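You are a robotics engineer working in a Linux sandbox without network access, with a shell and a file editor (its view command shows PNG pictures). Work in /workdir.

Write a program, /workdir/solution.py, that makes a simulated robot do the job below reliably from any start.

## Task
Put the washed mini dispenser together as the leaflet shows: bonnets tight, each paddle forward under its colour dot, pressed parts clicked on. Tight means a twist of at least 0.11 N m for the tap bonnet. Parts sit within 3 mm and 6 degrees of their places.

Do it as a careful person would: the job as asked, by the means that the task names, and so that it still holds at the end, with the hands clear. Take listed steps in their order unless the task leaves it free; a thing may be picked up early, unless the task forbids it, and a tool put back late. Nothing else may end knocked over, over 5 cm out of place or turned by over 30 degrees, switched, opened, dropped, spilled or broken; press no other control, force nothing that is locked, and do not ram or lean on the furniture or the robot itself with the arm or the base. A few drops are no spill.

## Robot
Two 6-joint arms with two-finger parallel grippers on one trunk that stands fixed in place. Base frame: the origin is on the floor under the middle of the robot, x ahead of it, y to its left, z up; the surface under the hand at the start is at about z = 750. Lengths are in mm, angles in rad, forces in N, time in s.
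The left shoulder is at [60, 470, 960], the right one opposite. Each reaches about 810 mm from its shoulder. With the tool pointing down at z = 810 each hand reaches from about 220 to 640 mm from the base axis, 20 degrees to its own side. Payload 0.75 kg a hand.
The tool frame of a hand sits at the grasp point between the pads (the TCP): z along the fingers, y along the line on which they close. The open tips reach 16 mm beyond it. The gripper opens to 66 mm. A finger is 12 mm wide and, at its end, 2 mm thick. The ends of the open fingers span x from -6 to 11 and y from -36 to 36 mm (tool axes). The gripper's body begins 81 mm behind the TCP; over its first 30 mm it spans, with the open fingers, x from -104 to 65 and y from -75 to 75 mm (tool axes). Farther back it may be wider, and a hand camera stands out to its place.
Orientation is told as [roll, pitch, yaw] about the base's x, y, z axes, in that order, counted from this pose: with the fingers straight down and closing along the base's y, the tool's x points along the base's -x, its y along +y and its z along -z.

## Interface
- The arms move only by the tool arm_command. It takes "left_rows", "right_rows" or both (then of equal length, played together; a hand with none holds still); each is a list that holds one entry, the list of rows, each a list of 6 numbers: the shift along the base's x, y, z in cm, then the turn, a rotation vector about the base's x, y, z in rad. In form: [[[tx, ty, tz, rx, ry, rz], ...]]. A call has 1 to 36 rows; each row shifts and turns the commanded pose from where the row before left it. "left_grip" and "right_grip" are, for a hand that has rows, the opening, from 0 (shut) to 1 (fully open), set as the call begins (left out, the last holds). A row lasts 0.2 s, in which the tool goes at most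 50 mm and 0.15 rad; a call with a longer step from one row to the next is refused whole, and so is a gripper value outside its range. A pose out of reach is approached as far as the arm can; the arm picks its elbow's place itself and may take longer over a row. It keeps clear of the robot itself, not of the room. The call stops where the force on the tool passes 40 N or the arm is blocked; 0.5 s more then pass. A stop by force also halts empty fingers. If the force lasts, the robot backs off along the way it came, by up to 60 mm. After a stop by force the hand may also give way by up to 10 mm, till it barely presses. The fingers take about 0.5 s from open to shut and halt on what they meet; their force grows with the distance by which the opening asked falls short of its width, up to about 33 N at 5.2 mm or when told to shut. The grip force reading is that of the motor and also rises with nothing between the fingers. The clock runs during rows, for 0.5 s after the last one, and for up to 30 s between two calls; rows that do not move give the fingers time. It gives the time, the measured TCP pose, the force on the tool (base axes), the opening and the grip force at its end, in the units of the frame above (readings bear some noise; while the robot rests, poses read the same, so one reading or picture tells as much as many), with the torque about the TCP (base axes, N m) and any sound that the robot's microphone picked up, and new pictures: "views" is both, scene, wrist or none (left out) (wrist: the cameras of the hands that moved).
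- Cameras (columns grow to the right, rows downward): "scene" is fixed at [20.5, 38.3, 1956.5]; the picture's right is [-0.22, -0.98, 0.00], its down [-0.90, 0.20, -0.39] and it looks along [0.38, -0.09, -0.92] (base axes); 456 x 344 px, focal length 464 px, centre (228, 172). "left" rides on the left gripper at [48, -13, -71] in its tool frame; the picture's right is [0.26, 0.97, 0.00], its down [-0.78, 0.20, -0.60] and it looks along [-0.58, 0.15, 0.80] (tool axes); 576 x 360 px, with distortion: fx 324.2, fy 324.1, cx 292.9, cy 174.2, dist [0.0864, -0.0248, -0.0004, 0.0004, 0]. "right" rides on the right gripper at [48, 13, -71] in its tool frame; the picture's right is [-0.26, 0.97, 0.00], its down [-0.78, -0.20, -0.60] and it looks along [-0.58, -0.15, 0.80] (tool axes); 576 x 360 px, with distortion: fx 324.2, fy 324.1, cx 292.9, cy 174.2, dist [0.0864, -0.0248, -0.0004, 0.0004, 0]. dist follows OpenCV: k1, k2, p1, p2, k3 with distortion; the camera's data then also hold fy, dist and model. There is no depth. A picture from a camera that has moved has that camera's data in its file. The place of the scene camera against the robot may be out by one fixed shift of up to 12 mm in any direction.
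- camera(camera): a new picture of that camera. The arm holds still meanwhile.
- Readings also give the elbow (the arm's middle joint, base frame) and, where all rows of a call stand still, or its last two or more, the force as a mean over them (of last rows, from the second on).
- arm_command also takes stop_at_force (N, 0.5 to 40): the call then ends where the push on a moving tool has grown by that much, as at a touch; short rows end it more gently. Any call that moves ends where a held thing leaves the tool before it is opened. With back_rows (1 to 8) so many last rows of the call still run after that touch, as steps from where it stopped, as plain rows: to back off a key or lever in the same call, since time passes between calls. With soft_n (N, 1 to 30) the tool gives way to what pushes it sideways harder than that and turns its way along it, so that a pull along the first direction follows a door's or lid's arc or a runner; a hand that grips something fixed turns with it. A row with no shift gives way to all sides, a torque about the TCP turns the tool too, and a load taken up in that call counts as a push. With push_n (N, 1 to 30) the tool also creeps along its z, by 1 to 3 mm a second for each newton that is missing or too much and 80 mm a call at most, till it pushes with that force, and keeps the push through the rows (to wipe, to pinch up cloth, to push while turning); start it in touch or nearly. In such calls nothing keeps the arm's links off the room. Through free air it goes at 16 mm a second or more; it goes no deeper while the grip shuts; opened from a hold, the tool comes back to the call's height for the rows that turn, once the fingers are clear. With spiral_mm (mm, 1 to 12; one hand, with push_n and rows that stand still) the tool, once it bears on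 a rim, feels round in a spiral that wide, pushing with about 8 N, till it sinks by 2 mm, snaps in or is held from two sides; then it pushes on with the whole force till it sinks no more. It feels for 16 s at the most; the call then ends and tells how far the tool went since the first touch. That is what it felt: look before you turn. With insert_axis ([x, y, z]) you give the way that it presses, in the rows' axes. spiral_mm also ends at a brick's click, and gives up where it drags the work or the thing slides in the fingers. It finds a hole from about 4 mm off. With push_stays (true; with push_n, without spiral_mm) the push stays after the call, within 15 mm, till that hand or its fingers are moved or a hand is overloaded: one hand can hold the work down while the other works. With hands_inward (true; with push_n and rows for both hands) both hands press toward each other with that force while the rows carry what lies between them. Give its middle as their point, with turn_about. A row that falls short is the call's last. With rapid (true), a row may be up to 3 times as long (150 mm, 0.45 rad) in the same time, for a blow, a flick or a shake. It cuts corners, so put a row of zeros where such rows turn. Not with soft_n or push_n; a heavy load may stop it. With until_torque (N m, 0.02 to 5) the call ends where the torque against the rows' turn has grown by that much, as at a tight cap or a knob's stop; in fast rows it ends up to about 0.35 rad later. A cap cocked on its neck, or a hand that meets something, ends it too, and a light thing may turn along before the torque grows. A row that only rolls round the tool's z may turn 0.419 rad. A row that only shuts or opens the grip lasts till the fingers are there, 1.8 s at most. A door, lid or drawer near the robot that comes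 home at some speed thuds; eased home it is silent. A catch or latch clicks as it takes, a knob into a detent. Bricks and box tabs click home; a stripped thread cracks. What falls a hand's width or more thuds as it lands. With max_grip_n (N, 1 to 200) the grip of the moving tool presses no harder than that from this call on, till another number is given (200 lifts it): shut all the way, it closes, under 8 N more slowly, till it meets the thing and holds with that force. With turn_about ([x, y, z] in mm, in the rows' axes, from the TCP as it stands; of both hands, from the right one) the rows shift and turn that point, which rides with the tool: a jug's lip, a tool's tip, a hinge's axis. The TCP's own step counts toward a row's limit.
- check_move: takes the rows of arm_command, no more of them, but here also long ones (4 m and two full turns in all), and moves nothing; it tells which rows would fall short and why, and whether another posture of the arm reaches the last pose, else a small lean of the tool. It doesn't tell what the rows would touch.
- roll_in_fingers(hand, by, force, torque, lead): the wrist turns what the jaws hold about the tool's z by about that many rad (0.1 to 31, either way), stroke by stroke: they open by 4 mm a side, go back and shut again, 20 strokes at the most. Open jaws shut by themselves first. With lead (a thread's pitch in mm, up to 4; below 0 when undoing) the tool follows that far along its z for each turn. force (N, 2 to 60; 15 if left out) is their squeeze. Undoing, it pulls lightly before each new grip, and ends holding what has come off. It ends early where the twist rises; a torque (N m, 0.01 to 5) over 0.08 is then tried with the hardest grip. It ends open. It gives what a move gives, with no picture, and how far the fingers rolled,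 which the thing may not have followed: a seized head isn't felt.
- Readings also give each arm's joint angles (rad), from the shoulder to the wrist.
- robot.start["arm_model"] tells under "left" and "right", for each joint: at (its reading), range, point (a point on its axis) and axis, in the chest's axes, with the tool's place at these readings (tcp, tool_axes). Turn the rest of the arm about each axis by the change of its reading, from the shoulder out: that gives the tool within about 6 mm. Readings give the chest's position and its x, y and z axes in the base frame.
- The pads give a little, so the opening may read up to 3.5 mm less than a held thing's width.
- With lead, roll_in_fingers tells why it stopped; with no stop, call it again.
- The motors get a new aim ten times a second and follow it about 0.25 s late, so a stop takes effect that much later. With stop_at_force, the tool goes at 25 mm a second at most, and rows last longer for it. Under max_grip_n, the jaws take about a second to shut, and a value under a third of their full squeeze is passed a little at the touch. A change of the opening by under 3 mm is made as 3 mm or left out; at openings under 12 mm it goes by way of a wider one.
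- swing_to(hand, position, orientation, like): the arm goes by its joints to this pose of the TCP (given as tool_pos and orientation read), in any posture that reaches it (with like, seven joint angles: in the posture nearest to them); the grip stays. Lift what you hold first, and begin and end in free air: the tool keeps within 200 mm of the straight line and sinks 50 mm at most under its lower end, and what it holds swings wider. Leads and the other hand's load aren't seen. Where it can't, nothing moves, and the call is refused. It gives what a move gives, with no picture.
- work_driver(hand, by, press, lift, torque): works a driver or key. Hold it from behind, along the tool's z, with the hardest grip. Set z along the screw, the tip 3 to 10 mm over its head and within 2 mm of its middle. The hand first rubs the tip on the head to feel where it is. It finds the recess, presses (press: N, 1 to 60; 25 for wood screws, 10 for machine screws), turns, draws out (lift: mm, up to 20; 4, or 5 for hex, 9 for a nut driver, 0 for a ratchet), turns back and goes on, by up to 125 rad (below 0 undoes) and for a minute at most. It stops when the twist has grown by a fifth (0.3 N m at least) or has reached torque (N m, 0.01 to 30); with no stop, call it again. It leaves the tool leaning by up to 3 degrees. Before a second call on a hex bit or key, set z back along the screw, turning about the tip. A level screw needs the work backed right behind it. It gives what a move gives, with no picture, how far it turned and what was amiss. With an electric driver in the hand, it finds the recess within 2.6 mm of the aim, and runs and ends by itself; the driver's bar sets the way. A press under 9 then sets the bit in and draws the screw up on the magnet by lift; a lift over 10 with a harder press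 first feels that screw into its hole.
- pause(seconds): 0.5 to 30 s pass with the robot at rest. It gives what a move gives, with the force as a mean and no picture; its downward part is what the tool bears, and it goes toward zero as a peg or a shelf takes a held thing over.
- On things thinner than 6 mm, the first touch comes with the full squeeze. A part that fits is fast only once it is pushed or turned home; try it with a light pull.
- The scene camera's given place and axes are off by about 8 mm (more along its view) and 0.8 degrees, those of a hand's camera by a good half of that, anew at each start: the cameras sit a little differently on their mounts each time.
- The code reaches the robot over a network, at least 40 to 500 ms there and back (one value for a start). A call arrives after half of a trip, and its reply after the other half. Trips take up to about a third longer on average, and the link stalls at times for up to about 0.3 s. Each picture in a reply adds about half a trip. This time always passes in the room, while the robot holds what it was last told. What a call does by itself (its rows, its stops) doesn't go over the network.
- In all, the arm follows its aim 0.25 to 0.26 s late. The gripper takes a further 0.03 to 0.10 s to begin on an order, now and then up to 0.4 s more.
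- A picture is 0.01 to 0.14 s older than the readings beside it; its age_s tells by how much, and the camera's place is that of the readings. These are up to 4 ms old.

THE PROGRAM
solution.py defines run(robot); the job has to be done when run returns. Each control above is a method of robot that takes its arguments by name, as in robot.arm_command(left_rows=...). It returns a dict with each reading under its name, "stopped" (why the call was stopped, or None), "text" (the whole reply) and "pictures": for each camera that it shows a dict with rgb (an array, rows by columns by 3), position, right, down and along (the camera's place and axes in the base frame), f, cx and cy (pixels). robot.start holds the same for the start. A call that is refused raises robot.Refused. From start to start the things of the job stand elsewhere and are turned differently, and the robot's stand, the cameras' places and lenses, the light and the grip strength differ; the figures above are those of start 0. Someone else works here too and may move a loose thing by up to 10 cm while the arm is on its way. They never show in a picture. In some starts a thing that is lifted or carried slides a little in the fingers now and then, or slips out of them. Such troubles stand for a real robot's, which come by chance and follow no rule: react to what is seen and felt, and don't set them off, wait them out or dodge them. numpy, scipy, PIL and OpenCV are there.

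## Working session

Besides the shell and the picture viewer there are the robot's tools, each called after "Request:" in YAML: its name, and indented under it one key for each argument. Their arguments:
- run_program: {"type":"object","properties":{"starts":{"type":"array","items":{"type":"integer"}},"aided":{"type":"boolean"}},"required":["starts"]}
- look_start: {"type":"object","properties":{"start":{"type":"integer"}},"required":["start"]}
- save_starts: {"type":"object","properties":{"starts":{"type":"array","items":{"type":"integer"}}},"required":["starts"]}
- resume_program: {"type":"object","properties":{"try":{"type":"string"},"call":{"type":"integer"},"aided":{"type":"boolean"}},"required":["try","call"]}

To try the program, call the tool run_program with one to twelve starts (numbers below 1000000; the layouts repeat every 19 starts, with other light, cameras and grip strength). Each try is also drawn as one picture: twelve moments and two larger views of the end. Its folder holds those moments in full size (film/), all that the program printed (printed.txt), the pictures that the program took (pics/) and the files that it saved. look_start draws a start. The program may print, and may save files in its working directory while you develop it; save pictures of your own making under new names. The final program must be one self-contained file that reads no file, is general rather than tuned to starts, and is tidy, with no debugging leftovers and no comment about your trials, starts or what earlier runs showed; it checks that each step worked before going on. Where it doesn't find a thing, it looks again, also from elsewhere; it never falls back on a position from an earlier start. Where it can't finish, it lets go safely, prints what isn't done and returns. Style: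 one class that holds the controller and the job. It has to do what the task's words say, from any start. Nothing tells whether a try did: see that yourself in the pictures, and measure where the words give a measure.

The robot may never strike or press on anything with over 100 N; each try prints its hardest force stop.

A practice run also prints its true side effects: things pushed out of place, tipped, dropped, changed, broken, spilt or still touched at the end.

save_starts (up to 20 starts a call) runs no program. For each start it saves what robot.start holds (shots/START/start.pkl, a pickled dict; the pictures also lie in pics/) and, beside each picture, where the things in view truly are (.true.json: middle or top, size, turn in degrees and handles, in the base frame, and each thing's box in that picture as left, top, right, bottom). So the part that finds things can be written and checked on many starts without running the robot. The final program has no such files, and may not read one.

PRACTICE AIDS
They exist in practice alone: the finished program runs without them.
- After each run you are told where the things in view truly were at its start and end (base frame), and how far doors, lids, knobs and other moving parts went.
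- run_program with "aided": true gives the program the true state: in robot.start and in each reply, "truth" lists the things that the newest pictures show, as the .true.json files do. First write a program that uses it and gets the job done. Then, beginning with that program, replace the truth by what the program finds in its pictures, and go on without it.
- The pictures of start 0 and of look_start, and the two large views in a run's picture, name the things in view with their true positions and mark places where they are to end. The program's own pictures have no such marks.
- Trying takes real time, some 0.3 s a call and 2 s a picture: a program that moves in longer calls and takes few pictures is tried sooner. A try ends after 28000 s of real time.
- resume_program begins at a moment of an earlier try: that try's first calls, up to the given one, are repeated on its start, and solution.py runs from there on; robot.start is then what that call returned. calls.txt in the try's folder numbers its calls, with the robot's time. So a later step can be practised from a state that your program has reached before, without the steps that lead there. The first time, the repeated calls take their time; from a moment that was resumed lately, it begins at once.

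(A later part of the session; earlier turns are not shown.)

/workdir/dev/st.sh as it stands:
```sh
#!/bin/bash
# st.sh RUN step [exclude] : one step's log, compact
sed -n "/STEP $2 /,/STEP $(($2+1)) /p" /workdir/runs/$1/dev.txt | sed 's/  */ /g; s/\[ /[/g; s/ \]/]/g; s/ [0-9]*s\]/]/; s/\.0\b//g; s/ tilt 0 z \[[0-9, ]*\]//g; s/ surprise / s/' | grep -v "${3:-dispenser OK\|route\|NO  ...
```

```bash
cd /workdir && X="dispenser OK\|route\|NO None\|spot \|plan .* None\|collar\|spike\|filter\|stroke "; dev/st.sh 034_start115 11 "$X" | head -50; dev/st.sh 034_start122 5 "$X"
```

```text
[399] STEP 11 bonnet
[399] plan right bonnet lean 0 here 3.9 there 3.9 q [0.53 0.5 1.23 0.07 1.41 -0.08]
[401] pic 95 right bonnet OK share 0.95 n 156 s0.8 step [0.38 -0.37 -0.09 0.03 -0.02 -0.01]
[401] pic 95 right red paddle OK share 0.86 n 127 s1.1 step [0.25 0.14 0.09 0.04 0.27 0.09]
[405] at grasp [-0.3 1.19 0.16 0.6 -0.13 -1.63]
[406] width 32 24.5
[408] pic 96 right bonnet OK share 0.94 n 165 s1 step [-0.34 -0.22 0.06 -0.26 -0.74 -0.79]
[408] spin merit 3.86790175039273
[410] pic 97 right bonnet OK share 0.86 n 166 s0.5 step [-0.02 -0.08 0.13 0.05 -0.11 0.04]
[410] pic 97 right bonnet OK share 0.85 n 166 s0.3 step [-0.03 -0.1 0.21 0.06 -0.13 -0.01]
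[410] pic 97 right bonnet OK share 0.86 n 165 s0.3 step [-0.04 -0.1 0.21 0.05 -0.71 0.73]
[410] seen F [-7.8 -3.9 -1.3] w 32 q3 1.21 lag [6. 21. -6. 2. 4. 8.] part [1.34 -3.44 44.93 -2.6 -1.09 -0.02] Tz -0.02 <[477, -215, 968] yaw -61 tilt 3 z [954, 981]> 
[413] pic 98 right bonnet OK share 0.86 n 166 s0.6 step [-0.02 -0.08 0.12 0.06 -0.07 -0.04]
[413] pic 98 right bonnet OK share 0.86 n 164 s0.4 step [-0.05 -0.12 0.27 0.04 -0.15 -0.1]
[413] pic 98 right bonnet OK share 0.88 n 164 s0.2 step [-0.06 -0.11 0.28 0.04 -0.31 0.07]
[413] seen F [-4.3 -1.5 1.1] w 32 q3 1.23 lag [2. 22. 0. -0. -8. -0.] part [-0.18 -2.29 26.43 -1.12 -0.28 -0.04] Tz -0.01 <[475, -214, 949] yaw -61 tilt 1 z [936, 963]> 
[418] settled F [-1. 0.1 0.2] w 32 q3 1.23 lag [-0. 8. -0. 6. -6. 0.] part [-0.25 -1.53 24.43 -1.19 -0.19 0.07] Tz 0 <[475, -213, 947] yaw -60 tilt 1 z [934, 961]> 
[419] lower 8 0 0 F [-10.7 -6.5 -3.] w 32 q3 1.23 lag [4. 16. 2. 4. -1. 2.] part [1.71 -2.18 14.87 -0.52 0.02 -0.05] Tz -0.01 <[477, -213, 938] yaw -60 tilt 1 z [925, 951]> 
[420] lower 8 0 0 F [-5.3 -4.2 4.] w 32 q3 1.23 lag [6. 27. 2. 0. -2. 5.] part [0.99 -1.43 10.63 -0. 0.27 -0.] Tz -0.04 <[477, -213, 933] yaw -60> 
[421] lower 8 0 0 F [-7.4 -4.7 3.5] w 32 q3 1.23 lag [0. 28. 0. 8. 0. 2.] part [0.89 -1.46 9.67 0.1 0.32 0.12] Tz 0 <[477, -213, 933] yaw -60> 
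[422] lower 8 2.5 0 F [-4.7 -2.9 6.3] w 32 q3 1.23 lag [3. 33. 2. 3. 0. 2.] part [1. -1.74 9.69 0.23 0.07 0.02] Tz 0.01 <[477, -213, 933] yaw -60> 
[423] lower 8 2 [2.84 -1.64 0.] F [-7.9 -3.3 7.1] w 32 q3 1.22 lag [-0. 32. 4. -5. -4. 3.] part [2.72 -0.9 10.27 -0.18 -0.13 -0.17] Tz -0.01 <[478, -212, 933] yaw -60 tilt 1 z [920, 946]> 
[424] lower 8 2 [-0. -3.27 0.] F [-3.3 -0.7 5.4] w 32 q3 1.22 lag [-0. 32. 5. -4. 7. 2.] part [1.61 -1.68 10.22 0.21 0.12 -0.04] Tz -0.07 <[478, -213, 933] yaw -60 tilt 1 z [920, 946]> 
[425] lower 8 2 [-2.84 -1.64 0.] F [-4.9 -2.3 4.9] w 32 q3 1.22 lag [2. 31. 7. 8. 6. -0.] part [0.56 -2.99 10.3 0.75 0.32 -0.15] Tz -0.05 <[477, -214, 933] yaw -60> 
[426] lower 8 2 [-2.84 1.64 0.] F [-7.4 -7.2 5.] w 32 q3 1.21 lag [11. 30. 9. 5. -1. -0.] part [0.55 -2.63 10.44 0.83 0.68 0.07] Tz -0.08 <[477, -214, 933] yaw -60> 
[427] lower 8 2 [0. 3.27 0.] F [-9.6 -8.6 7.5] w 32 q3 1.21 lag [12. 33. 2. -0. -10. 9.] part [0.71 -1.5 9.94 0.73 0.63 -0.02] Tz 0.05 <[477, -213, 933] yaw -59> 
[428] lower 8 2 [2.84 1.64 0.] F [-2.3 -1.1 8.9] w 32 q3 1.21 lag [0. 31. 4. 7. -1. 1.] part [4.24 0.73 9.47 -0.05 0.13 0.02] Tz 0.03 <[480, -211, 933] yaw -59 tilt 1 z [919, 946]> 
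[429] lower 8 5 0 F [-6.3 -3. 7.7] w 32 q3 1.20 lag [3. 33. 12. 1. 0. 2.] part [2.19 -0.62 9.17 0.9 0.27 -0.07] Tz -0.02 <[478, -212, 932] yaw -59 tilt 2 z [919, 946]> 
[430] lower 8 7.5 0 F [-4.6 -2.8 7.7] w 32 q3 1.19 lag [2. 39. 12. 3. 1. -0.] part [1.85 -0.84 8.74 1.31 0.22 0.15] Tz -0.05 <[478, -212, 932] yaw -60 tilt 3 z [918, 946]> 
[431] spin merit 3.862803723940903
[433] pic 99 right bonnet OK share 0.72 n 166 s2.4 step [-0.02 -0.04 -0.53 1.21 -0.11 0.05]
[433] pic 99 right bonnet OK share 0.84 n 167 s1.7 step [0.29 -0.14 -0.79 1.9 0.7 0.64]
[433] pic 99 right bonnet OK share 0.86 n 166 s0.6 step [0.35 -0.14 -0.78 1.92 0.84 0.77]
[433] seen F [12.5 6.1 2.4] w 32 q3 1.21 lag [7. -21. 10. -1. -4. 10.] part [1.78 -2.81 46.7 -0.73 -1.75 -0.18] Tz -0.02 <[477, -214, 969] yaw -61 tilt 2 z [956, 983]> 
[436] pic 100 right bonnet OK share 0.92 n 167 s0.3 step [0.02 0. 0.01 0.01 0.05 0.08]
[436] seen F [-6. -4.1 -0.3] w 32 q3 1.25 lag [-0. 20. 0. 7. -6. -0.] part [0.24 -1.68 26.27 -0.78 -0.25 0.08] Tz -0.03 <[476, -213, 949] yaw -61 tilt 1 z [936, 962]> 
[441] settled F [5.1 2.1 1.9] w 32 q3 1.25 lag [0. 8. -0. 5. 0. -0.] part [0.54 -0.85 23.33 -0.61 -0.29 0.1] Tz 0 <[476, -212, 946] yaw -61 tilt 1 z [933, 959]> 
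[442] lower 8 0 0 F [-0.5 -0.4 2.7] w 32 q3 1.26 lag [0. 25. -3. 3. 3. 0.] part [-0.14 -0.65 16.61 0.06 -0.08 0.09] Tz -0.03 <[475, -212, 939] yaw -62> 
[443] lower 8 0 0 F [-3. -1.2 2.6] w 32 q3 1.26 lag [2. 25. 0. 0. -4. 0.] part [0.28 -1.5 10.79 0.57 0.18 -0.02] Tz 0.02 <[476, -213, 933] yaw -62 tilt 1 z [920, 946]> 
[444] lower 8 0 0 F [-8.6 -3.6 -1.2] w 32 q3 1.26 lag [0. 21. 0. 2. -4. 0.] part [-0.17 -0.44 6.4 1.06 0.1 -0.06] Tz -0.03 <[475, -211, 929] yaw -62> 
[448] pic 101 right bonnet OK share 0.85 n 158 s0.6 step [0.46 0.34 -0.27 0.05 -0. 0.01]
[448] pic 101 right bonnet OK share 0.86 n 158 s0.4 step [0.46 0.36 -0.32 0.05 0. 0.]
[448] pic 101 right bonnet OK share 0.85 n 159 s0.1 step [0.47 0.37 -0.33 0.04 0.02 0.02]
[448] misfit bonnet [-0.4 -0.19 6.39 0.03 0.01 -0.06] False <[475, -212, 929] yaw -62> <[561, -155, 870] yaw -84>
[448] strokes [('r', 11, 11.1), ('r', 17, 11), ('r', 17, 10.4), ('r', 17, 9.9), ('r', 17, 9.5), ('r', 17, 9.3), ('r', 17, 9), ('r', 17, 8.7), ('r', 11, 7.8), ('r', 9, 6), ('l', 0, -1), ('l', 0, -1.7), ('l', 0, 
[450] pic 102 right bonnet OK share 0.75 n 170 s0.4 step [-0.08 0.01 0.11 -0. -0. -0.01]
[450] pic 102 right bonnet OK share 0.74 n 170 s0.3 step [-0.08 0.01 0.11 -0.02 0. -0.]
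[450] pic 102 right bonnet OK share 0.75 n 171 s0.1 step [-0.08 0.02 0.1 -0.07 0. 0.]
[450] bonnet [-0.35 -0.2 6.37 0.02 0.04 -0.06]
[462] pic 103 right grille OK share 0.94 n 341 s2.7 step [-0.95 -0.24 0.1 0.06 -0.29 0.]
[253] STEP 5 grille
[253] plan right grille lean 28 here 1.8 there 2.5 q [1.08 0.88 1.14 -0.52 0.93 1.39]
[253] plan right grille lean 28 here -0.1 there 2.5 q [1.08 0.88 1.14 -0.52 0.93 1.39]
[253] plan right grille lean 28 here 1.9 there 2.5 q [1.08 0.88 1.14 -0.52 0.93 1.39]
[253] plan right grille lean 28 here 1.8 there 2.5 q [1.08 0.88 1.14 -0.52 0.93 1.39]
[253] plan right grille lean 25 here -1.1 there 1.6 q [1.07 0.88 1.11 -0.44 0.96 1.32]
[253] plan right grille lean 28 here 0.1 there 2.5 q [1.08 0.88 1.14 -0.52 0.93 1.39]
[253] plan right grille lean 28 here 1.7 there 2.5 q [1.08 0.88 1.14 -0.52 0.93 1.39]
[253] plan right grille lean 28 here 2.2 there 2.5 q [1.08 0.88 1.14 -0.52 0.93 1.39]
[253] plan right grille lean 8 here 3.5 there 0.1 q [1.15 1.1 0.7 -0.07 1.21 0.9]
[253] relay 3.2430732975124967 [-210. 70. 0.] 14.999999999999998
[255] pic 68 right grille OK share 0.87 n 443 s1.5 step [0.79 -0.32 0.58 -0.1 -0. -0.02]
[255] pic 68 right grille OK share 0.86 n 444 s1.2 step [0.8 -0.32 0.59 -0.1 -0.02 -0.03]
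[255] pic 68 right grille OK share 0.87 n 444 s1.2 step [0.8 -0.32 0.59 -0.1 -0.03 -0.03]
[257] at grasp [0.57 0.07 -1.46 0.24 -0.18 -0.17]
[258] width 6.8 30
[260] pic 69 right grille OK share 0.90 n 258 s1.6 step [-0.05 -0.96 0.81 -0.17 -0.12 -0.14]
[260] pic 69 right grille OK share 0.90 n 257 s0.8 step [-0.05 -0.97 0.83 -0.13 -0.12 -0.15]
[260] pic 69 right grille OK share 0.90 n 258 s0.3 step [-0.05 -0.97 0.84 -0.17 -0.12 -0.14]
[260] spin merit -0.008945909965686893
[262] set F [-6.5 -16.7 2.1] w 6.8 q3 0.69 lag [0. 16. 12. -2. -12. 0.] part [-0.5 -0.51 2.66 -0.14 -0.13 -0.04] Tz 0.03 <[338, 80, 759] yaw -75> 
[263] set F [-2.4 -5.5 8.9] w 6.8 q3 0.70 lag [0. 37. -5. 3. -3. -2.] part [-0.24 -0.81 -0.49 -0.11 -0.24 -0.06] Tz -0.01 <[337, 80, 757] yaw -75> 
[267] pic 70 right grille OK share 0.84 n 437 s0.9 step [-0.34 0.79 -0.4 -0.02 -0.1 -0.04]
[267] pic 70 right grille OK share 0.84 n 436 s0.5 step [-0.34 0.8 -0.43 -0.02 -0.1 -0.03]
[267] pic 70 right grille OK share 0.83 n 436 s0.2 step [-0.34 0.81 -0.43 -0.02 -0.09 -0.02]
[267] plan right grille lean 28 here 2.6 there 2.5 q [1.08 0.88 1.14 -0.52 0.93 1.39]
[269] pic 71 right grille OK share 0.85 n 454 s1 step [0.08 -0.52 -0.02 -0.15 -0.19 0.16]
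[269] pic 71 right grille OK share 0.84 n 452 s0.8 step [0.08 -0.52 -0.04 -0.13 -0.23 0.16]
[269] pic 71 right grille OK share 0.84 n 452 s0.7 step [0.08 -0.52 -0.04 -0.13 -0.23 0.16]
[272] at grasp [0.04 0.11 -1.11 -0.37 -0.38 0.53]
[273] width 6.8 30.5
[275] pic 72 right grille OK share 0.90 n 291 s1.1 step [0.16 -0.14 0.86 -0.14 0.1 0.33]
[275] spin merit 2.535144039463546
[277] pic 73 right pan OK share 0.88 n 182 s2.5 step [0.45 1.11 0.06 0.19 -0.56 0.01]
[277] pic 73 right grille OK share 0.89 n 290 s0.9 step [0.01 0.02 0.07 -0.02 -0.1 0.12]
[277] seen F [3.9 9.9 -4.5] w 6.8 q3 1.15 lag [0. -23. -1. -2. 2. 2.] part [-0.33 -4.53 26.6 -0.89 -0.2 -0.66] Tz 0.07 <[428, 2, 811] yaw -94 tilt 1 z [803, 818]> 
[280] pic 74 right pan OK share 0.90 n 199 s1.2 step [0.21 -0.18 -0.16 0.18 0. -0.02]
[280] pic 74 right grille OK share 0.89 n 287 s1 step [0. -0.01 -0.02 0.01 -0.05 0.19]
[280] pic 74 right grille OK share 0.89 n 287 s0.3 step [-0. -0.02 -0.06 0.06 -0.08 0.2]
[280] pic 74 right grille OK share 0.89 n 287 s0.1 step [0.01 -0.01 -0.06 0.03 -0.1 0.2]
[280] seen F [-1.7 -3. 2.1] w 6.8 q3 1.12 lag [0. 23. 0. -3. -0. -2.] part [-0.04 -0.36 11.68 -0.47 0.02 -0.55] Tz 0.01 <[428, 7, 795] yaw -94 tilt 1 z [788, 803]> 
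[286] settled F [-1.4 -4.5 2.7] w 6.8 q3 1.11 lag [1. 20. 2. 1. 1. -5.] part [0.59 -0.07 8.46 -0.48 0.29 -0.35] Tz -0.02 <[429, 7, 793] yaw -93 tilt 1 z [785, 800]> 
[287] lower 8 0 0 F [-6.7 -11. 3.9] w 6.8 q3 1.11 lag [0. 26. 0. -2. -1. -4.] part [-0.13 0.88 2.61 -0.25 0.11 -0.31] Tz 0.11 <[429, 8, 787] yaw -93 tilt 2 z [777, 796]> 
[288] lower 8 0 0 F [-1.9 -2.9 4.3] w 6.8 q3 1.11 lag [0. 27. 0. -5. 0. 0.] part [-0.13 0.88 2.61 -0.25 0.11 -0.31] Tz 0.01 <[429, 8, 786] yaw -93 tilt 2 z [776, 796]> 
[289] lower 8 2.5 0 F [0.1 3.6 8.7] w 6.8 q3 1.11 lag [-0. 32. 3. 0. 2. -3.] part [0.12 0.94 1.67 -0.31 0.08 -0.36] Tz -0.14 <[429, 8, 786] yaw -93 tilt 2 z [776, 796]> 
[293] pic 75 right grille OK share 0.85 n 410 s4 step [-0.65 1.12 -3.81 0.38 1.01 1.95]
[293] pic 75 right grille OK share 0.84 n 412 s2.6 step [-0.67 1.15 -3.93 0.46 1.02 2.]
[293] pic 75 right grille OK share 0.84 n 410 s1 step [-0.69 1.16 -4. 0.51 1.04 2.03]
[293] misfit grille [-3.25 0.79 2.69 0.47 -2.29 -0.37] False <[429, 7, 786] yaw -93 tilt 2 z [776, 796]> <[518, 2, 870] yaw -93>
[293] plan right grille lean 28 here 2.5 there 2.5 q [1.08 0.88 1.13 -0.5 0.95 1.38]
[295] pic 76 right grille OK share 0.80 n 433 s1.3 step [0.39 -0.23 -0.66 0.02 0.01 0.02]
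[295] pic 76 right grille OK share 0.78 n 437 s0.6 step [0.38 -0.23 -0.74 0.02 -0.02 0.03]
[295] pic 76 right grille OK share 0.87 n 427 s0.7 step [1.31 1.45 2.89 -0.1 -0.06 0.06]
[295] pic 76 right plunger OK share 0.98 n 58 s0.4 step [0.03 0.02 0.24 0.02 -0.01 -0.07]
[298] at grasp [-0.04 0.86 -0.8 0.09 0.29 0.09]
[299] width 6.8 30.1
[301] pic 77 right grille OK share 0.91 n 298 s0.6 step [0.16 -0.26 -0.01 -0.15 0.42 -0.04]
[301] spin merit -1.1087368185673987
[303] pic 78 right pan OK share 0.90 n 179 s2.7 step [-0.44 -0.26 0.99 0.27 -0.05 -0.12]
[303] pic 78 right grille OK share 0.93 n 294 s0.7 step [-0.02 0.02 0.02 -0.08 -0.06 -0.11]
[303] seen F [-5.1 -10. 1.6] w 6.8 q3 1.08 lag [3. 26. -11. -4. 7. -3.] part [-1.02 0.41 32.74 -1.05 -0.81 -0.93] Tz 0.01 <[428, 6, 815] yaw -94 tilt 1 z [807, 824]> 
[306] pic 79 right pan OK share 0.92 n 162 s1.6 step [0.33 -0.01 0.02 0.17 -0.07 0.08]
[306] pic 79 right grille OK share 0.89 n 291 s1.4 step [-0.07 0.02 -0.07 -0.05 -0.11 -0.22]
[306] pic 79 right grille OK share 0.89 n 291 s0.4 step [-0.09 0.02 -0.11 -0.04 -0.14 -0.23]
[306] pic 79 right grille OK share 0.89 n 291 s0.1 step [-0.09 0.02 -0.13 -0.03 -0.13 -0.23]
[306] seen F [-1.3 -1.4 2.4] w 6.8 q3 1.08 lag [1. 27. -3. -2. 1. 3.] part [-0.62 -1.48 12.13 -0.41 0.41 -0.1] Tz -0.02 <[428, 5, 795] yaw -93 tilt 1 z [787, 803]> 
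[308] settled F [0. 1.4 4.] w 6.8 q3 1.08 lag [-0. 25. -1. 1. 2. 1.] part [-0.09 0.13 10.08 -0.5 0.09 0.33] Tz -0.11 <[429, 7, 793] yaw -93> 
[309] lower 8 0 0 F [-4.2 -8.1 2.8] w 6.8 q3 1.08 lag [0. 21. -0. -3. -5. 0.] part [-0.63 -0.92 0.94 -0.27 0.62 0.57] Tz -0.12 <[428, 5, 784] yaw -93 tilt 1 z [776, 793]> 
[313] pic 80 right grille OK share 0.91 n 416 s0.7 step [0.16 0.5 0.27 -0.53 0.08 0.12]
[313] misfit grille [0.46 0.31 0.25 -0.25 0.05 0.48] False <[429, 6, 783] yaw -93> <[518, 2, 870] yaw -93>
[315] pic 81 right pan OK share 0.83 n 260 s3.3 step [-1.9 -0.53 -0.57 -0.03 -0.08 -0.1]
[315] pic 81 right pan OK share 0.81 n 259 s1.6 step [-2.09 -0.59 -0.57 -0.1 -0.14 -0.16]
[315] pic 81 right pan OK share 0.90 n 259 s0.9 step [-2.36 -0.51 -0.52 -0.35 -0.42 -0.55]
[315] pic 81 right grille OK share 0.72 n 450 s0.8 step [0.36 0.05 0.1 -0.12 0.11 0.12]
[315] pic 81 right grille OK share 0.72 n 451 s0.7 step [0.37 0.06 0.08 -0.22 0.13 0.16]
[315] pic 81 right grille NO share 0.54 n 433 s1.6 step [-1.42 -3.6 -6.95 -0.17 0.07 0.18]
[317] misfit pan [-0.46 -0.57 -0.05 -1.02 0.09 -0.17] False <[429, 6, 770] yaw -93> <[518, 2, 870] yaw -93>
[317] CHECKPOINT done 5 grille 317
[317] STEP 6 plunger
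```

```bash
cd /workdir; ls; wc -l src/*.py; cat src/a_geo.py src/b_mod.py
```

```text
dev
pics
runs
shots
solution.py
src
src_ctx10
src_ctx11_before
src_ctx3
src_ctx4
src_ctx6
src_ctx7
src_ctx8
src_ctx9
src_r033
start0
tmp
  173 src/a_geo.py
  171 src/b_mod.py
  168 src/c_vis.py
  183 src/d_est.py
  250 src/e_mov.py
  189 src/f_fnd.py
  226 src/g_hnd.py
  298 src/h_job.py
 1658 total
"""Puts the washed mini dispenser together as its leaflet shows.

Lengths are in mm, angles in rad, forces in N. A pose is a 4 x 4 matrix; a step between two poses is a shift
and a rotation vector. The hand cameras match the outlines of simple models of all things. One Kalman filter
holds where the things are, how they sit in the fingers, and how far the arms and cameras are from their readings.
"""
from itertools import product
from types import SimpleNamespace as Record

import cv2
import numpy as np
from numpy.linalg import inv, norm
from scipy.sparse.csgraph import dijkstra
from scipy.spatial import cKDTree
from scipy.spatial.transform import Rotation

DEG = np.pi / 180
UP = np.array([0.0, 0.0, 1.0])
TABLE = 750.0
TRAY_FLOOR = 754.0


# ---------------------------------------------------------------- poses and kinematics

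SHOULDER = {"left": np.array([60.0, 470.0, 960.0]), "right": np.array([60.0, -470.0, 960.0])}
UPPER_ARM, ELBOW_SET, FOREARM, HAND = np.hypot(60, 300), np.arctan2(60, 300), 300.0, 200.0
JOINT_LOW = np.array([-2.9, -1.7, 0.42, -2.9, 0.3, -2.95])
JOINT_HIGH = np.array([2.9, 1.17, 2.9, 2.9, 2.15, 2.95])
WORK_LOW, WORK_HIGH = np.array([[-2.8, -1.6, 0.44, -0.95, 0.42, -2.6], [2.8, 1.15, 2.8, 0.95, 2.13, 2.6]])  # for fine work
SLIP = np.array([2.5, 3.5, 5, 3, 3.5, 3.5]) * 1e-3  # how unevenly each joint follows its command
AIM_DOUBT = np.array([2, 2, 2, 0.006, 0.006, 0.004])
FINE = [1, 0, 4]  # the three joints that shift the tool by a few centimetres most evenly
STIFFNESS = np.array([145, 235, 300, 80, 150, 60]) * 1e3  # N mm for each rad


def frame(position=(0, 0, 0), turn=(0, 0, 0)):
    pose = np.eye(4)
    pose[:3, :3], pose[:3, 3] = cv2.Rodrigues(np.array(turn, float))[0], position
    return pose


def spun(angle):
    return frame(turn=(0, 0, angle))


def raised(pose, height):
    return frame((0, 0, height)) @ pose


def nudged(pose, step):
    """The pose shifted, and turned about its own origin."""
    result = frame(pose[:3, 3] + step[:3], step[3:])
    result[:3, :3] = result[:3, :3] @ pose[:3, :3]
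    return result


def step_to(start, end):
    return np.r_[end[:3, 3] - start[:3, 3], Rotation.from_matrix(end[:3, :3] @ start[:3, :3].T).as_rotvec()]


def carried(pose, points):
    return np.asarray(points, float) @ pose[..., :3, :3].swapaxes(-1, -2) + (
        pose[:3, 3] if pose.ndim == 2 else pose[:, None, :3, 3])


def unit(vectors):
    return vectors / (norm(vectors, axis=-1, keepdims=True) + 1e-12)


def heading(vector):
    return np.arctan2(vector[1], vector[0])


def slopes(function, at, step=1e-5):
    """Jacobian by differences."""
    value = function(at)
    return np.stack([(function(at + change) - value) / step for change in np.eye(len(at)) * step], -1)


def forward(joints):
    """Tool poses and elbows, from the shoulder, for one row of joint angles or many."""
    q = np.atleast_2d(joints)
    elbow = Rotation.from_euler("ZY", np.c_[q[:, 0], q[:, 1] + ELBOW_SET]).apply(UPPER_ARM * UP)
    forearm = Rotation.from_euler("ZY", np.c_[q[:, 0], q[:, 1] + q[:, 2]])
    tool = np.tile(np.eye(4), (len(q), 1, 1))
    tool[:, :3, :3] = (forearm * Rotation.from_euler("ZYZ", q[:, 3:])).as_matrix()
    tool[:, :3, 3] = elbow + forearm.apply(FOREARM * UP) + HAND * tool[:, :3, 2]
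    return (tool, elbow) if np.ndim(joints) == 2 else (tool[0], elbow[0])


def inverse(tools):
    """Joint angles, elbow up, for one tool pose or many; a stretched arm where they are out of reach."""
    tool = np.reshape(tools, (-1, 4, 4))
    x, y, z = (tool[:, :3, 3] - HAND * tool[:, :3, 2]).T
    bend = np.arccos(np.clip((x * x + y * y + z * z - UPPER_ARM ** 2 - FOREARM ** 2) / (2 * UPPER_ARM * FOREARM), -1, 1))
    lean = np.arctan2(np.hypot(x, y), z) - np.arctan2(FOREARM * np.sin(bend), UPPER_ARM + FOREARM * np.cos(bend))
    forearm = Rotation.from_euler("ZY", np.c_[np.arctan2(y, x), lean + bend]).as_matrix()
    w = forearm.swapaxes(1, 2) @ tool[:, :3, :3]
    q = np.c_[np.arctan2(y, x), lean - ELBOW_SET, bend + ELBOW_SET, np.arctan2(w[:, 1, 2], w[:, 0, 2]),
              np.arccos(np.clip(w[:, 2, 2], -1, 1)), np.arctan2(w[:, 2, 1], -w[:, 2, 0])]
    return q if np.ndim(tools) == 3 else q[0]


def command(joints, trend=0.0):
    """The command that brings the joints to these angles against their weight and, turning that way, their friction."""
    fore = FOREARM * np.sin(joints[1] + joints[2])
    reach = UPPER_ARM * np.sin(joints[1] + ELBOW_SET) + fore
    sag = [0, 0.057 * reach - 3, 0.02 * fore, 0, 10 * np.sin(joints[1] + joints[2] + joints[4]), 0]
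    return joints + (trend * np.array([2.6, 4.4 + 0.033 * reach, 7.8, 2.2, 3.5, 2.2]) - sag) / 1000


def tool_axes(azimuth, lean):
    """Fingers down, but leaning so that they point a little toward the azimuth; the camera trails behind."""
    return spun(azimuth) @ frame(turn=(0, np.pi - lean, 0))


# ---------------------------------------------------------------- models

def ring(radius, z, long=0.0, wide=0.0, sides=32):
    """A level circle, or a rectangle with round corners whose straight parts span +-long and +-wide."""
    angle = (np.arange(sides) + 0.5) * 2 * np.pi / sides
    c, s = np.cos(angle), np.sin(angle)
    radius = max(radius, 0.02) * (1 + (np.pi / sides) ** 2 / 3)
    return np.c_[radius * c + long * np.sign(c), radius * s + wide * np.sign(s), np.full(sides, float(z))]


def loft(rings, pose=np.eye(4), marks=None, contour=True):
    """The skin over a run of rings: from the bottom outward, up the outside, and in again at the top.

    marks numbers the rings that show as edges (by default, those where the skin bends sharply); contour tells
    whether the solid's outline shows, too.
    """
    here = carried(pose, rings)
    along = np.roll(here, -1, 1)
    normal = unit(np.cross(along[1:] - here[:-1], here[1:] - along[:-1]))
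    faces = np.concatenate([np.stack([here[:-1], along[:-1], along[1:]], 2),
                            np.stack([here[:-1], along[1:], here[1:]], 2)]).reshape(-1, 3, 3)
    rounds = np.stack([here[1:-1], along[1:-1], normal[1:], normal[:-1]], 2)
    seams = np.stack([here[:-1], here[1:], np.roll(normal, 1, 1), normal], 2)
    edges = np.concatenate([rounds, seams]).reshape(-1, 4, 3)
    sharp = (edges[:, 2] * edges[:, 3]).sum(1) < 0.8
    if marks is not None:
        sharp = np.isin(np.arange(len(edges)) // here.shape[1] + 1, marks)
    keep = (sharp | contour) & (norm(edges[:, 1] - edges[:, 0], axis=1) > 0.05)
    area = norm(np.cross(faces[:, 1] - faces[:, 0], faces[:, 2] - faces[:, 0]), axis=1)
    return Record(faces=faces[area > 0.1], edges=edges[keep], sharp=sharp[keep])


def lathe(profile, at=(0, 0, 0), turn=(0, 0, 0), sides=32, **shown):
    """A solid of revolution, or a rounded box, from the arguments of its rings."""
    return loft([ring(*row, sides=sides) for row in profile], frame(at, turn), **shown)


def block(low, high, **shown):
    (x, y, z), middle = np.subtract(high, low) / 2, np.add(high, low) / 2
    return lathe([(0, -z), (0, -z, x, y), (0, z, x, y), (0, z)], middle, sides=4, **shown)


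def surface(faces, spacing):
    """Points all over these triangles, about this far apart."""
    area = norm(np.cross(faces[:, 1] - faces[:, 0], faces[:, 2] - faces[:, 0]), axis=1) / 2
    random, count = np.random.default_rng(0), int(8 * area.sum() / spacing ** 2)
    points = np.einsum("ni,nij->nj", random.dirichlet([1, 1, 1], count),
                       faces[random.choice(len(faces), count, p=area / area.sum())])
    points = np.vstack([faces.reshape(-1, 3), points])
    return points[np.unique(np.round(points / spacing), axis=0, return_index=True)[1]]


def model(*solids, spacing=3.0):
    shape = Record(**{key: np.concatenate([vars(solid)[key] for solid in solids]) for key in vars(solids[0])})
    shape.points = surface(shape.faces, spacing)
    shape.low, shape.high = shape.points.min(0), shape.points.max(0)
    return shape


def finger(width, side, grown=0.0):
    """One finger in the tool's frame, with the jaws this far apart."""
    tip = np.array([[-1, 0, 15.7], [8.8, 0, 15.7], [8.8, 2.1, 15.7], [-1, 2.1, 15.7]])
    root = np.array([[-29, 7.6, -62], [20, 7.6, -62], [24.5, 35.5, -62], [-29, 35.5, -62]])
    back = root - [0, 0, 19]
    rings = np.array([np.tile(back.mean(0), (4, 1)), back, root, tip, np.tile(tip.mean(0), (4, 1))])
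    rings = (rings + grown * np.array([[-1, -1, 1], [1, -1, 1], [1, 1, 1], [-1, 1, 1]]) + [0, width / 2, 0]) * [1, side, 1]
    return loft(rings[:, ::side])


def finger_edges(width):
    """The edges of the fingers that stand out against the room, as a model."""
    lines = np.array([[[-1.5, 0.14, 14.3], [-17, 4.36, -28.6]], [[0.5, 0, 15.7], [7.3, 0, 15.7]],
                      [[9.1, 2.7, 14.3], [14.9, 15.1, -14.6]]]) + [0, width / 2, 0]
    lines = np.concatenate([lines, lines * [1, -1, 1]])
    edges = np.concatenate([lines, np.tile([0.0, 0.0, -1.0], (6, 2, 1))], 1)
    return Record(faces=np.zeros((0, 3, 3)), edges=edges, sharp=np.ones(6, bool))


FACING = (0, -np.pi / 2, 0)  # turns a solid's axis toward the front of the dispenser
TANK = np.array([39.5, 0.0, 229.0])
PEG = np.array([39.5, 0.0, 164.5])
BOSS = np.array([99.0, -75.7, 238.8])
TAPS = {"red": np.array([-90.8, 48.15, 167.9]), "blue": np.array([-90.8, -48.15, 167.9])}
DOTS = {colour: np.array([-45.0, tap[1], 206.2]) for colour, tap in TAPS.items()}
SLAT = 10.93  # from one slat of the grille to the next
UNSEEN = {"marks": (), "contour": False}


def line(start, end, normal):
    """A lone edge that shows from one side."""
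    return Record(faces=np.zeros((0, 3, 3)), edges=np.array([[start, end, normal, normal]], float), sharp=np.ones(1, bool))


def dispenser_model():
    """Its origin is on the table under its middle; x runs from its front to its back."""
    solids = [
        lathe([(0, 0), (24, 0, 60, 76), (24, 223, 60, 76), (17, 229, 61, 76), (61.8, 229), (61.8, 160), (54, 152),
               (6.2, 152), (6.2, PEG[2]), (0, PEG[2])], TANK * [1, 1, 0], sides=64, marks=(4,), contour=False),
        lathe([(0, -9), (4.4, -9), (4.4, 0), (0, 0)], BOSS, **UNSEEN),
        block((-125.5, -83, 0), (-44, 83, 7), **UNSEEN), block((-60, -86, 0), (-44, 86, 30), **UNSEEN),
        line((-44.6, -69, 183.3), (-44.6, 69, 183.3), (-1, 0, 0))]
    for tap, dot in zip(TAPS.values(), DOTS.values()):
        side = np.sign(tap[1])
        solids += [
            lathe([(0, -52), (4.5, -52), (6, -39), (13.1, -35), (13.1, 0), (9.6, 0), (9.6, -18), (0, -18)], tap,
                  marks=(5,), contour=False),
            lathe([(13.12, -32), (13.12, -19.2), (13.12, -1)], tap, marks=(1,)),
            line((-44.6, side * 70.45, 120), (-44.6, side * 70.45, 182), (-1, 0, 0)),
            lathe([(0, 0), (15, 0), (15, 3), (9, 3), (9, 36), (0, 36)], (-44, tap[1], 142), FACING, **UNSEEN),
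            lathe([(0, -0.3), (6.95, -0.3), (6.95, 0), (0, 0)], dot, FACING, marks=(2,), contour=False),
            block((-123, side * 79.7 - 3, 0), (-60, side * 79.7 + 3, 16), **UNSEEN)]
    return model(*solids, spacing=4.0)


def surroundings_model():
    """Room to keep out of, behind the trays: the leaflet and the wall, from where the dispenser first stands."""
    leaning = [[(115, y, 0), (300, y, 0), (300, y, 280), (285, y, 280)] for y in (-120, -620)]
    return model(loft(np.array(leaning), **UNSEEN), block((235, -120, 0), (245, 620, 450), **UNSEEN), spacing=12.0)


def paddle_model():
    """The hub stands on the origin and the blade slopes down along -x."""
    half = np.array([(-8.3, 7.0), (-24.7, 13.8), (-41.7, 13.7), (-46, 10.6), (-47.9, 6.3)])
    rim = np.r_[half, half[::-1] * [1, -1]]
    top = np.c_[rim, 20.05 + 0.347 * rim[:, 0]]
    low = top - 3 * UP
    blade = loft(np.array([np.tile(low.mean(0), (10, 1)), low, top, np.tile(top.mean(0), (10, 1))]), marks=(2,), contour=False)
    return model(lathe([(0, 0.2), (8.9, 0.2), (8.9, 17.35), (6.5, 19.9), (0, 19.9)], marks=(3,)), blade, spacing=2.0)


def kind(shape, tint, probes, hold, width, turns=0, floor=0.0, squash=1.0, grain=1e-4):
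    """A kind of part.

    tint is its colour, as the logs of red and blue over green; probes are points where that and its grain show.
    hold is the point that the fingertips pinch, and width how thick the part is there. turns tells how many times it looks the
    same in a full turn (0 for round ones), floor how high it lies over a tray, and squash how a grip flattens it.
    """
    edges = shape.edges * ([[1, squash, 1]] * 2 + [[squash, 1, squash]] * 2)
    pinched = Record(**{**vars(shape), "faces": shape.faces * [1, squash, 1], "edges": edges})
    return Record(shape=shape, pinched=pinched, tint=np.array(tint), probes=np.array(probes, float), hold=np.array(hold, float),
                  width=width, turns=turns, floor=floor, grain=grain)


def upright(*heights):
    return [(0, 0, z) for z in heights]


KINDS = {
    "baffle": kind(
        model(lathe([(0, 17.4), (47.6, 17.4), (47.6, 19.8), (9, 19.8), (9, 34), (8, 35), (0, 35)], sides=48, marks=(3, 5)),
              lathe([(0, 0), (43, 0), (43, 17.4), (0, 17.4)], **UNSEEN)),
        (-0.5, 0.42), ring(36, 20, sides=8), (0, 0, 28.5), 18.0, floor=-1.0),
    "collar": kind(
        model(lathe([(0, 0.5), (32.5, 0.5), (58, 30), (58, 39.6), (77.8, 39.6), (77.8, 41.9), (74.6, 47.1), (59.8, 47.9),
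                     (56.2, 44.3), (55.3, 31), (30.9, 4.2), (9.8, 4.2), (9.8, 21.2), (0, 21.2)], sides=48, marks=(7, 9, 10, 12))),
        (0, 0), np.r_[ring(67, 47, sides=8), upright(21)], (0, 0, 15), 19.6),
    "spike": kind(
        model(lathe([(0, 0.5), (13.5, 0.5), (13.5, 15.9), (12.2, 16.9), (8.55, 16.9), (8.55, 27), (7.45, 33), (4.8, 37.5),
                     (2.5, 39), (0, 39)], marks=(2, 3, 4)), spacing=2.0),
        (0.04, -0.15), upright(8, 15, 22, 30), (0, 0, 24), 17.1),
    "filter": kind(
        model(lathe([(0, 0.2), (10, 0.2), (10, 18.5), (8.5, 19.6), (6.55, 19.9), (0, 19.9)], marks=(4,)), spacing=2.0),
        (-0.52, -0.46), ring(8, 3, sides=6), (0, 0, 14), 20.0),
    "pan": kind(
        model(lathe([(0, 1), (6, 1, 21.4, 67.6), (7.5, 3, 21.4, 67.6), (7.5, 23.6, 21.4, 67.6), (4.75, 23.6, 21.4, 67.6),
                     (4.75, 4, 21.4, 67.6), (0, 4)], sides=16, marks=(4,)),
              *[line((-23, side * 65.5, 18.5), (23, side * 65.5, 18.5), (0, -side, 0.1)) for side in (1, -1)]),
        (0, 0), ring(0, 15, 14, 58, sides=4).tolist() + upright(15), (27.5, 0, 15), 2.8, turns=2),
    "grille": kind(
        model(block((-20.2, -3.94, 0.75), (20.2, 3.94, 13.2), marks=(2,)),
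              *[block((x - 1.85, -69.9, 0.45), (x + 1.85, 69.9, 3.55), marks=()) for x in (-22.35, 22.35)],
              *[block((-21.5, y - 3.11, 0.75), (21.5, y + 3.11, 3.42), marks=())
                for y in np.outer([-1, 1], 12.26 + SLAT * np.arange(6)).flat]),
        (-0.03, 0.05), ring(0, 3, 22, 50, sides=4).tolist() + upright(10), (-14, 0, 10), 7.4, turns=2, floor=8.0),
    "plunger": kind(
        model(lathe([(0, 1), (8.1, 1), (8.9, 2), (8.9, 13.5), (8.1, 14.3), (3, 14.3), (3, 51.3), (2.3, 52), (0, 52)], marks=(5,)),
              spacing=2.0),
        (0.11, -0.42), upright(2, 4, 6), (0, 0, 42), 6.0, squash=0.7),
    "spring": kind(
        model(lathe([(0, 1.3), (6.05, 1.3), (6.05, 16.7), (4.7, 16.7), (4.7, 2), (0, 2)], marks=()), spacing=2.0),
        (-0.07, -0.02), np.r_[ring(4, 4, sides=4), ring(4, 13, sides=4)], (0, 0, 13), 13.0, grain=0.09),
    "bonnet": kind(
        model(lathe([(0, 0.4), (16.5, 0.4), (16.5, 24.7), (15.3, 26), (3.8, 26), (3.8, 10), (0, 10)], marks=(2, 4)), spacing=2.0),
        (0, 0), np.r_[ring(10, 26, sides=4), upright(5)], (0, 0, 17), 33.0),
    "red paddle": kind(paddle_model(), (0.8, 0.09), [(0, 0, 15), (-20, 0, 13), (-40, 7, 7), (-40, -7, 7)], (0, 0, 13.5), 17.8, 1),
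    "blue paddle": kind(paddle_model(), (-0.36, 0.52), [(0, 0, 15), (-20, 0, 13), (-40, 7, 7), (-40, -7, 7)], (0, 0, 13.5), 17.8, 1),
}


PINCH = np.array([3.5, 0.0, 13.0])  # where the fingertips meet a part, in the tool's frame
HUB = np.array([3.0, 0.0, 13.0])  # the same for a part that they turn
HEEL, TOE = np.array([7.0, 0.0, 15.7]), np.array([-1.0, 0.0, 15.7])  # where shut, leaning fingers press down and ahead
THREAD, PITCH = 6.0, 2.0  # how far a bonnet goes down its thread, and how far in a turn
STROKE_STEP = 8 * DEG
TIGHT = 0.15  # N m; the twist of a tight bonnet, with a margin
PUSHES = (6, 13, 18, 22, 26, 30)
SQUEEZE = {"spring": 8, "bonnet": 26}
LEANS = np.array([0, 8, 15, 21, 25, 28, 31, 34, 38, 45]) * DEG


# Views of the dispenser (spot, distance, slope, swing), and spots round it where its parts lie
VIEWS = {"right": [((-30, 0, 200), 250, 55, 15), ((-70, 0, 170), 220, 30, -45), ((-70, 0, 170), 220, 45, 15),
                   ((-70, 0, 150), 230, 60, -30)],
         "left": [((-30, 0, 200), 280, 40, 0), ((-70, 0, 170), 240, 30, 35), ((-70, 0, 170), 250, 50, -10)]}
OVERVIEWS = [((-80, 0, 90), 270, 35, -20), ((-10, 0, 200), 260, 55, 10)]
SPOTS = {"right": [(20, -290, 10), (-120, -230, 10), (-120, -370, 10), (-60, -300, 10), (20, -200, 10), (20, -390, 10),
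                   (-170, -60, 0), (-170, 50, 0), (-60, -480, 0), (-180, -300, 0)],
         "left": [(-100, 270, 10), (-60, 390, 10), (50, 420, 10), (50, 270, 10), (-130, 400, 10), (120, 330, 10),
                  (-30, 500, 0), (-30, 180, 0), (-180, 200, 0)]}
TRAYS = model(block((-200, 143, 0), (110, 450, 12)), block((-205, -440, 0), (105, -128, 12)), spacing=6.0).points
TANK_REACH = 640.0  # how far from its shoulder the hand can work down in the tank


def opening(part):
    """How wide the fingers go down round a part."""
    return max(part.kind.width + 15, 24)


def hand_points(width):
    """Points on the fingers and on the rest of the hand, in the tool's frame."""
    fingers = FINGER_POINTS + [0, width / 2, 0]
    return np.vstack([fingers, fingers * [1, -1, 1], PALM_POINTS])


FINGER_POINTS = np.vstack([surface(finger(0, 1).faces, 7.0), [p for p in surface(finger(0, 1).faces, 3.0) if p[2] > -8]])
PALM_POINTS = model(block((-20, -75, -108), (28, 75, -81)), block((-104, -25, -140), (-20, 25, -84)),
                    block((-35, -28, -215), (25, 28, -108)), spacing=10.0).points
CAMERA_POINTS = model(block((-8, -8, -17), (8, 8, 0)), spacing=6.0).points
```

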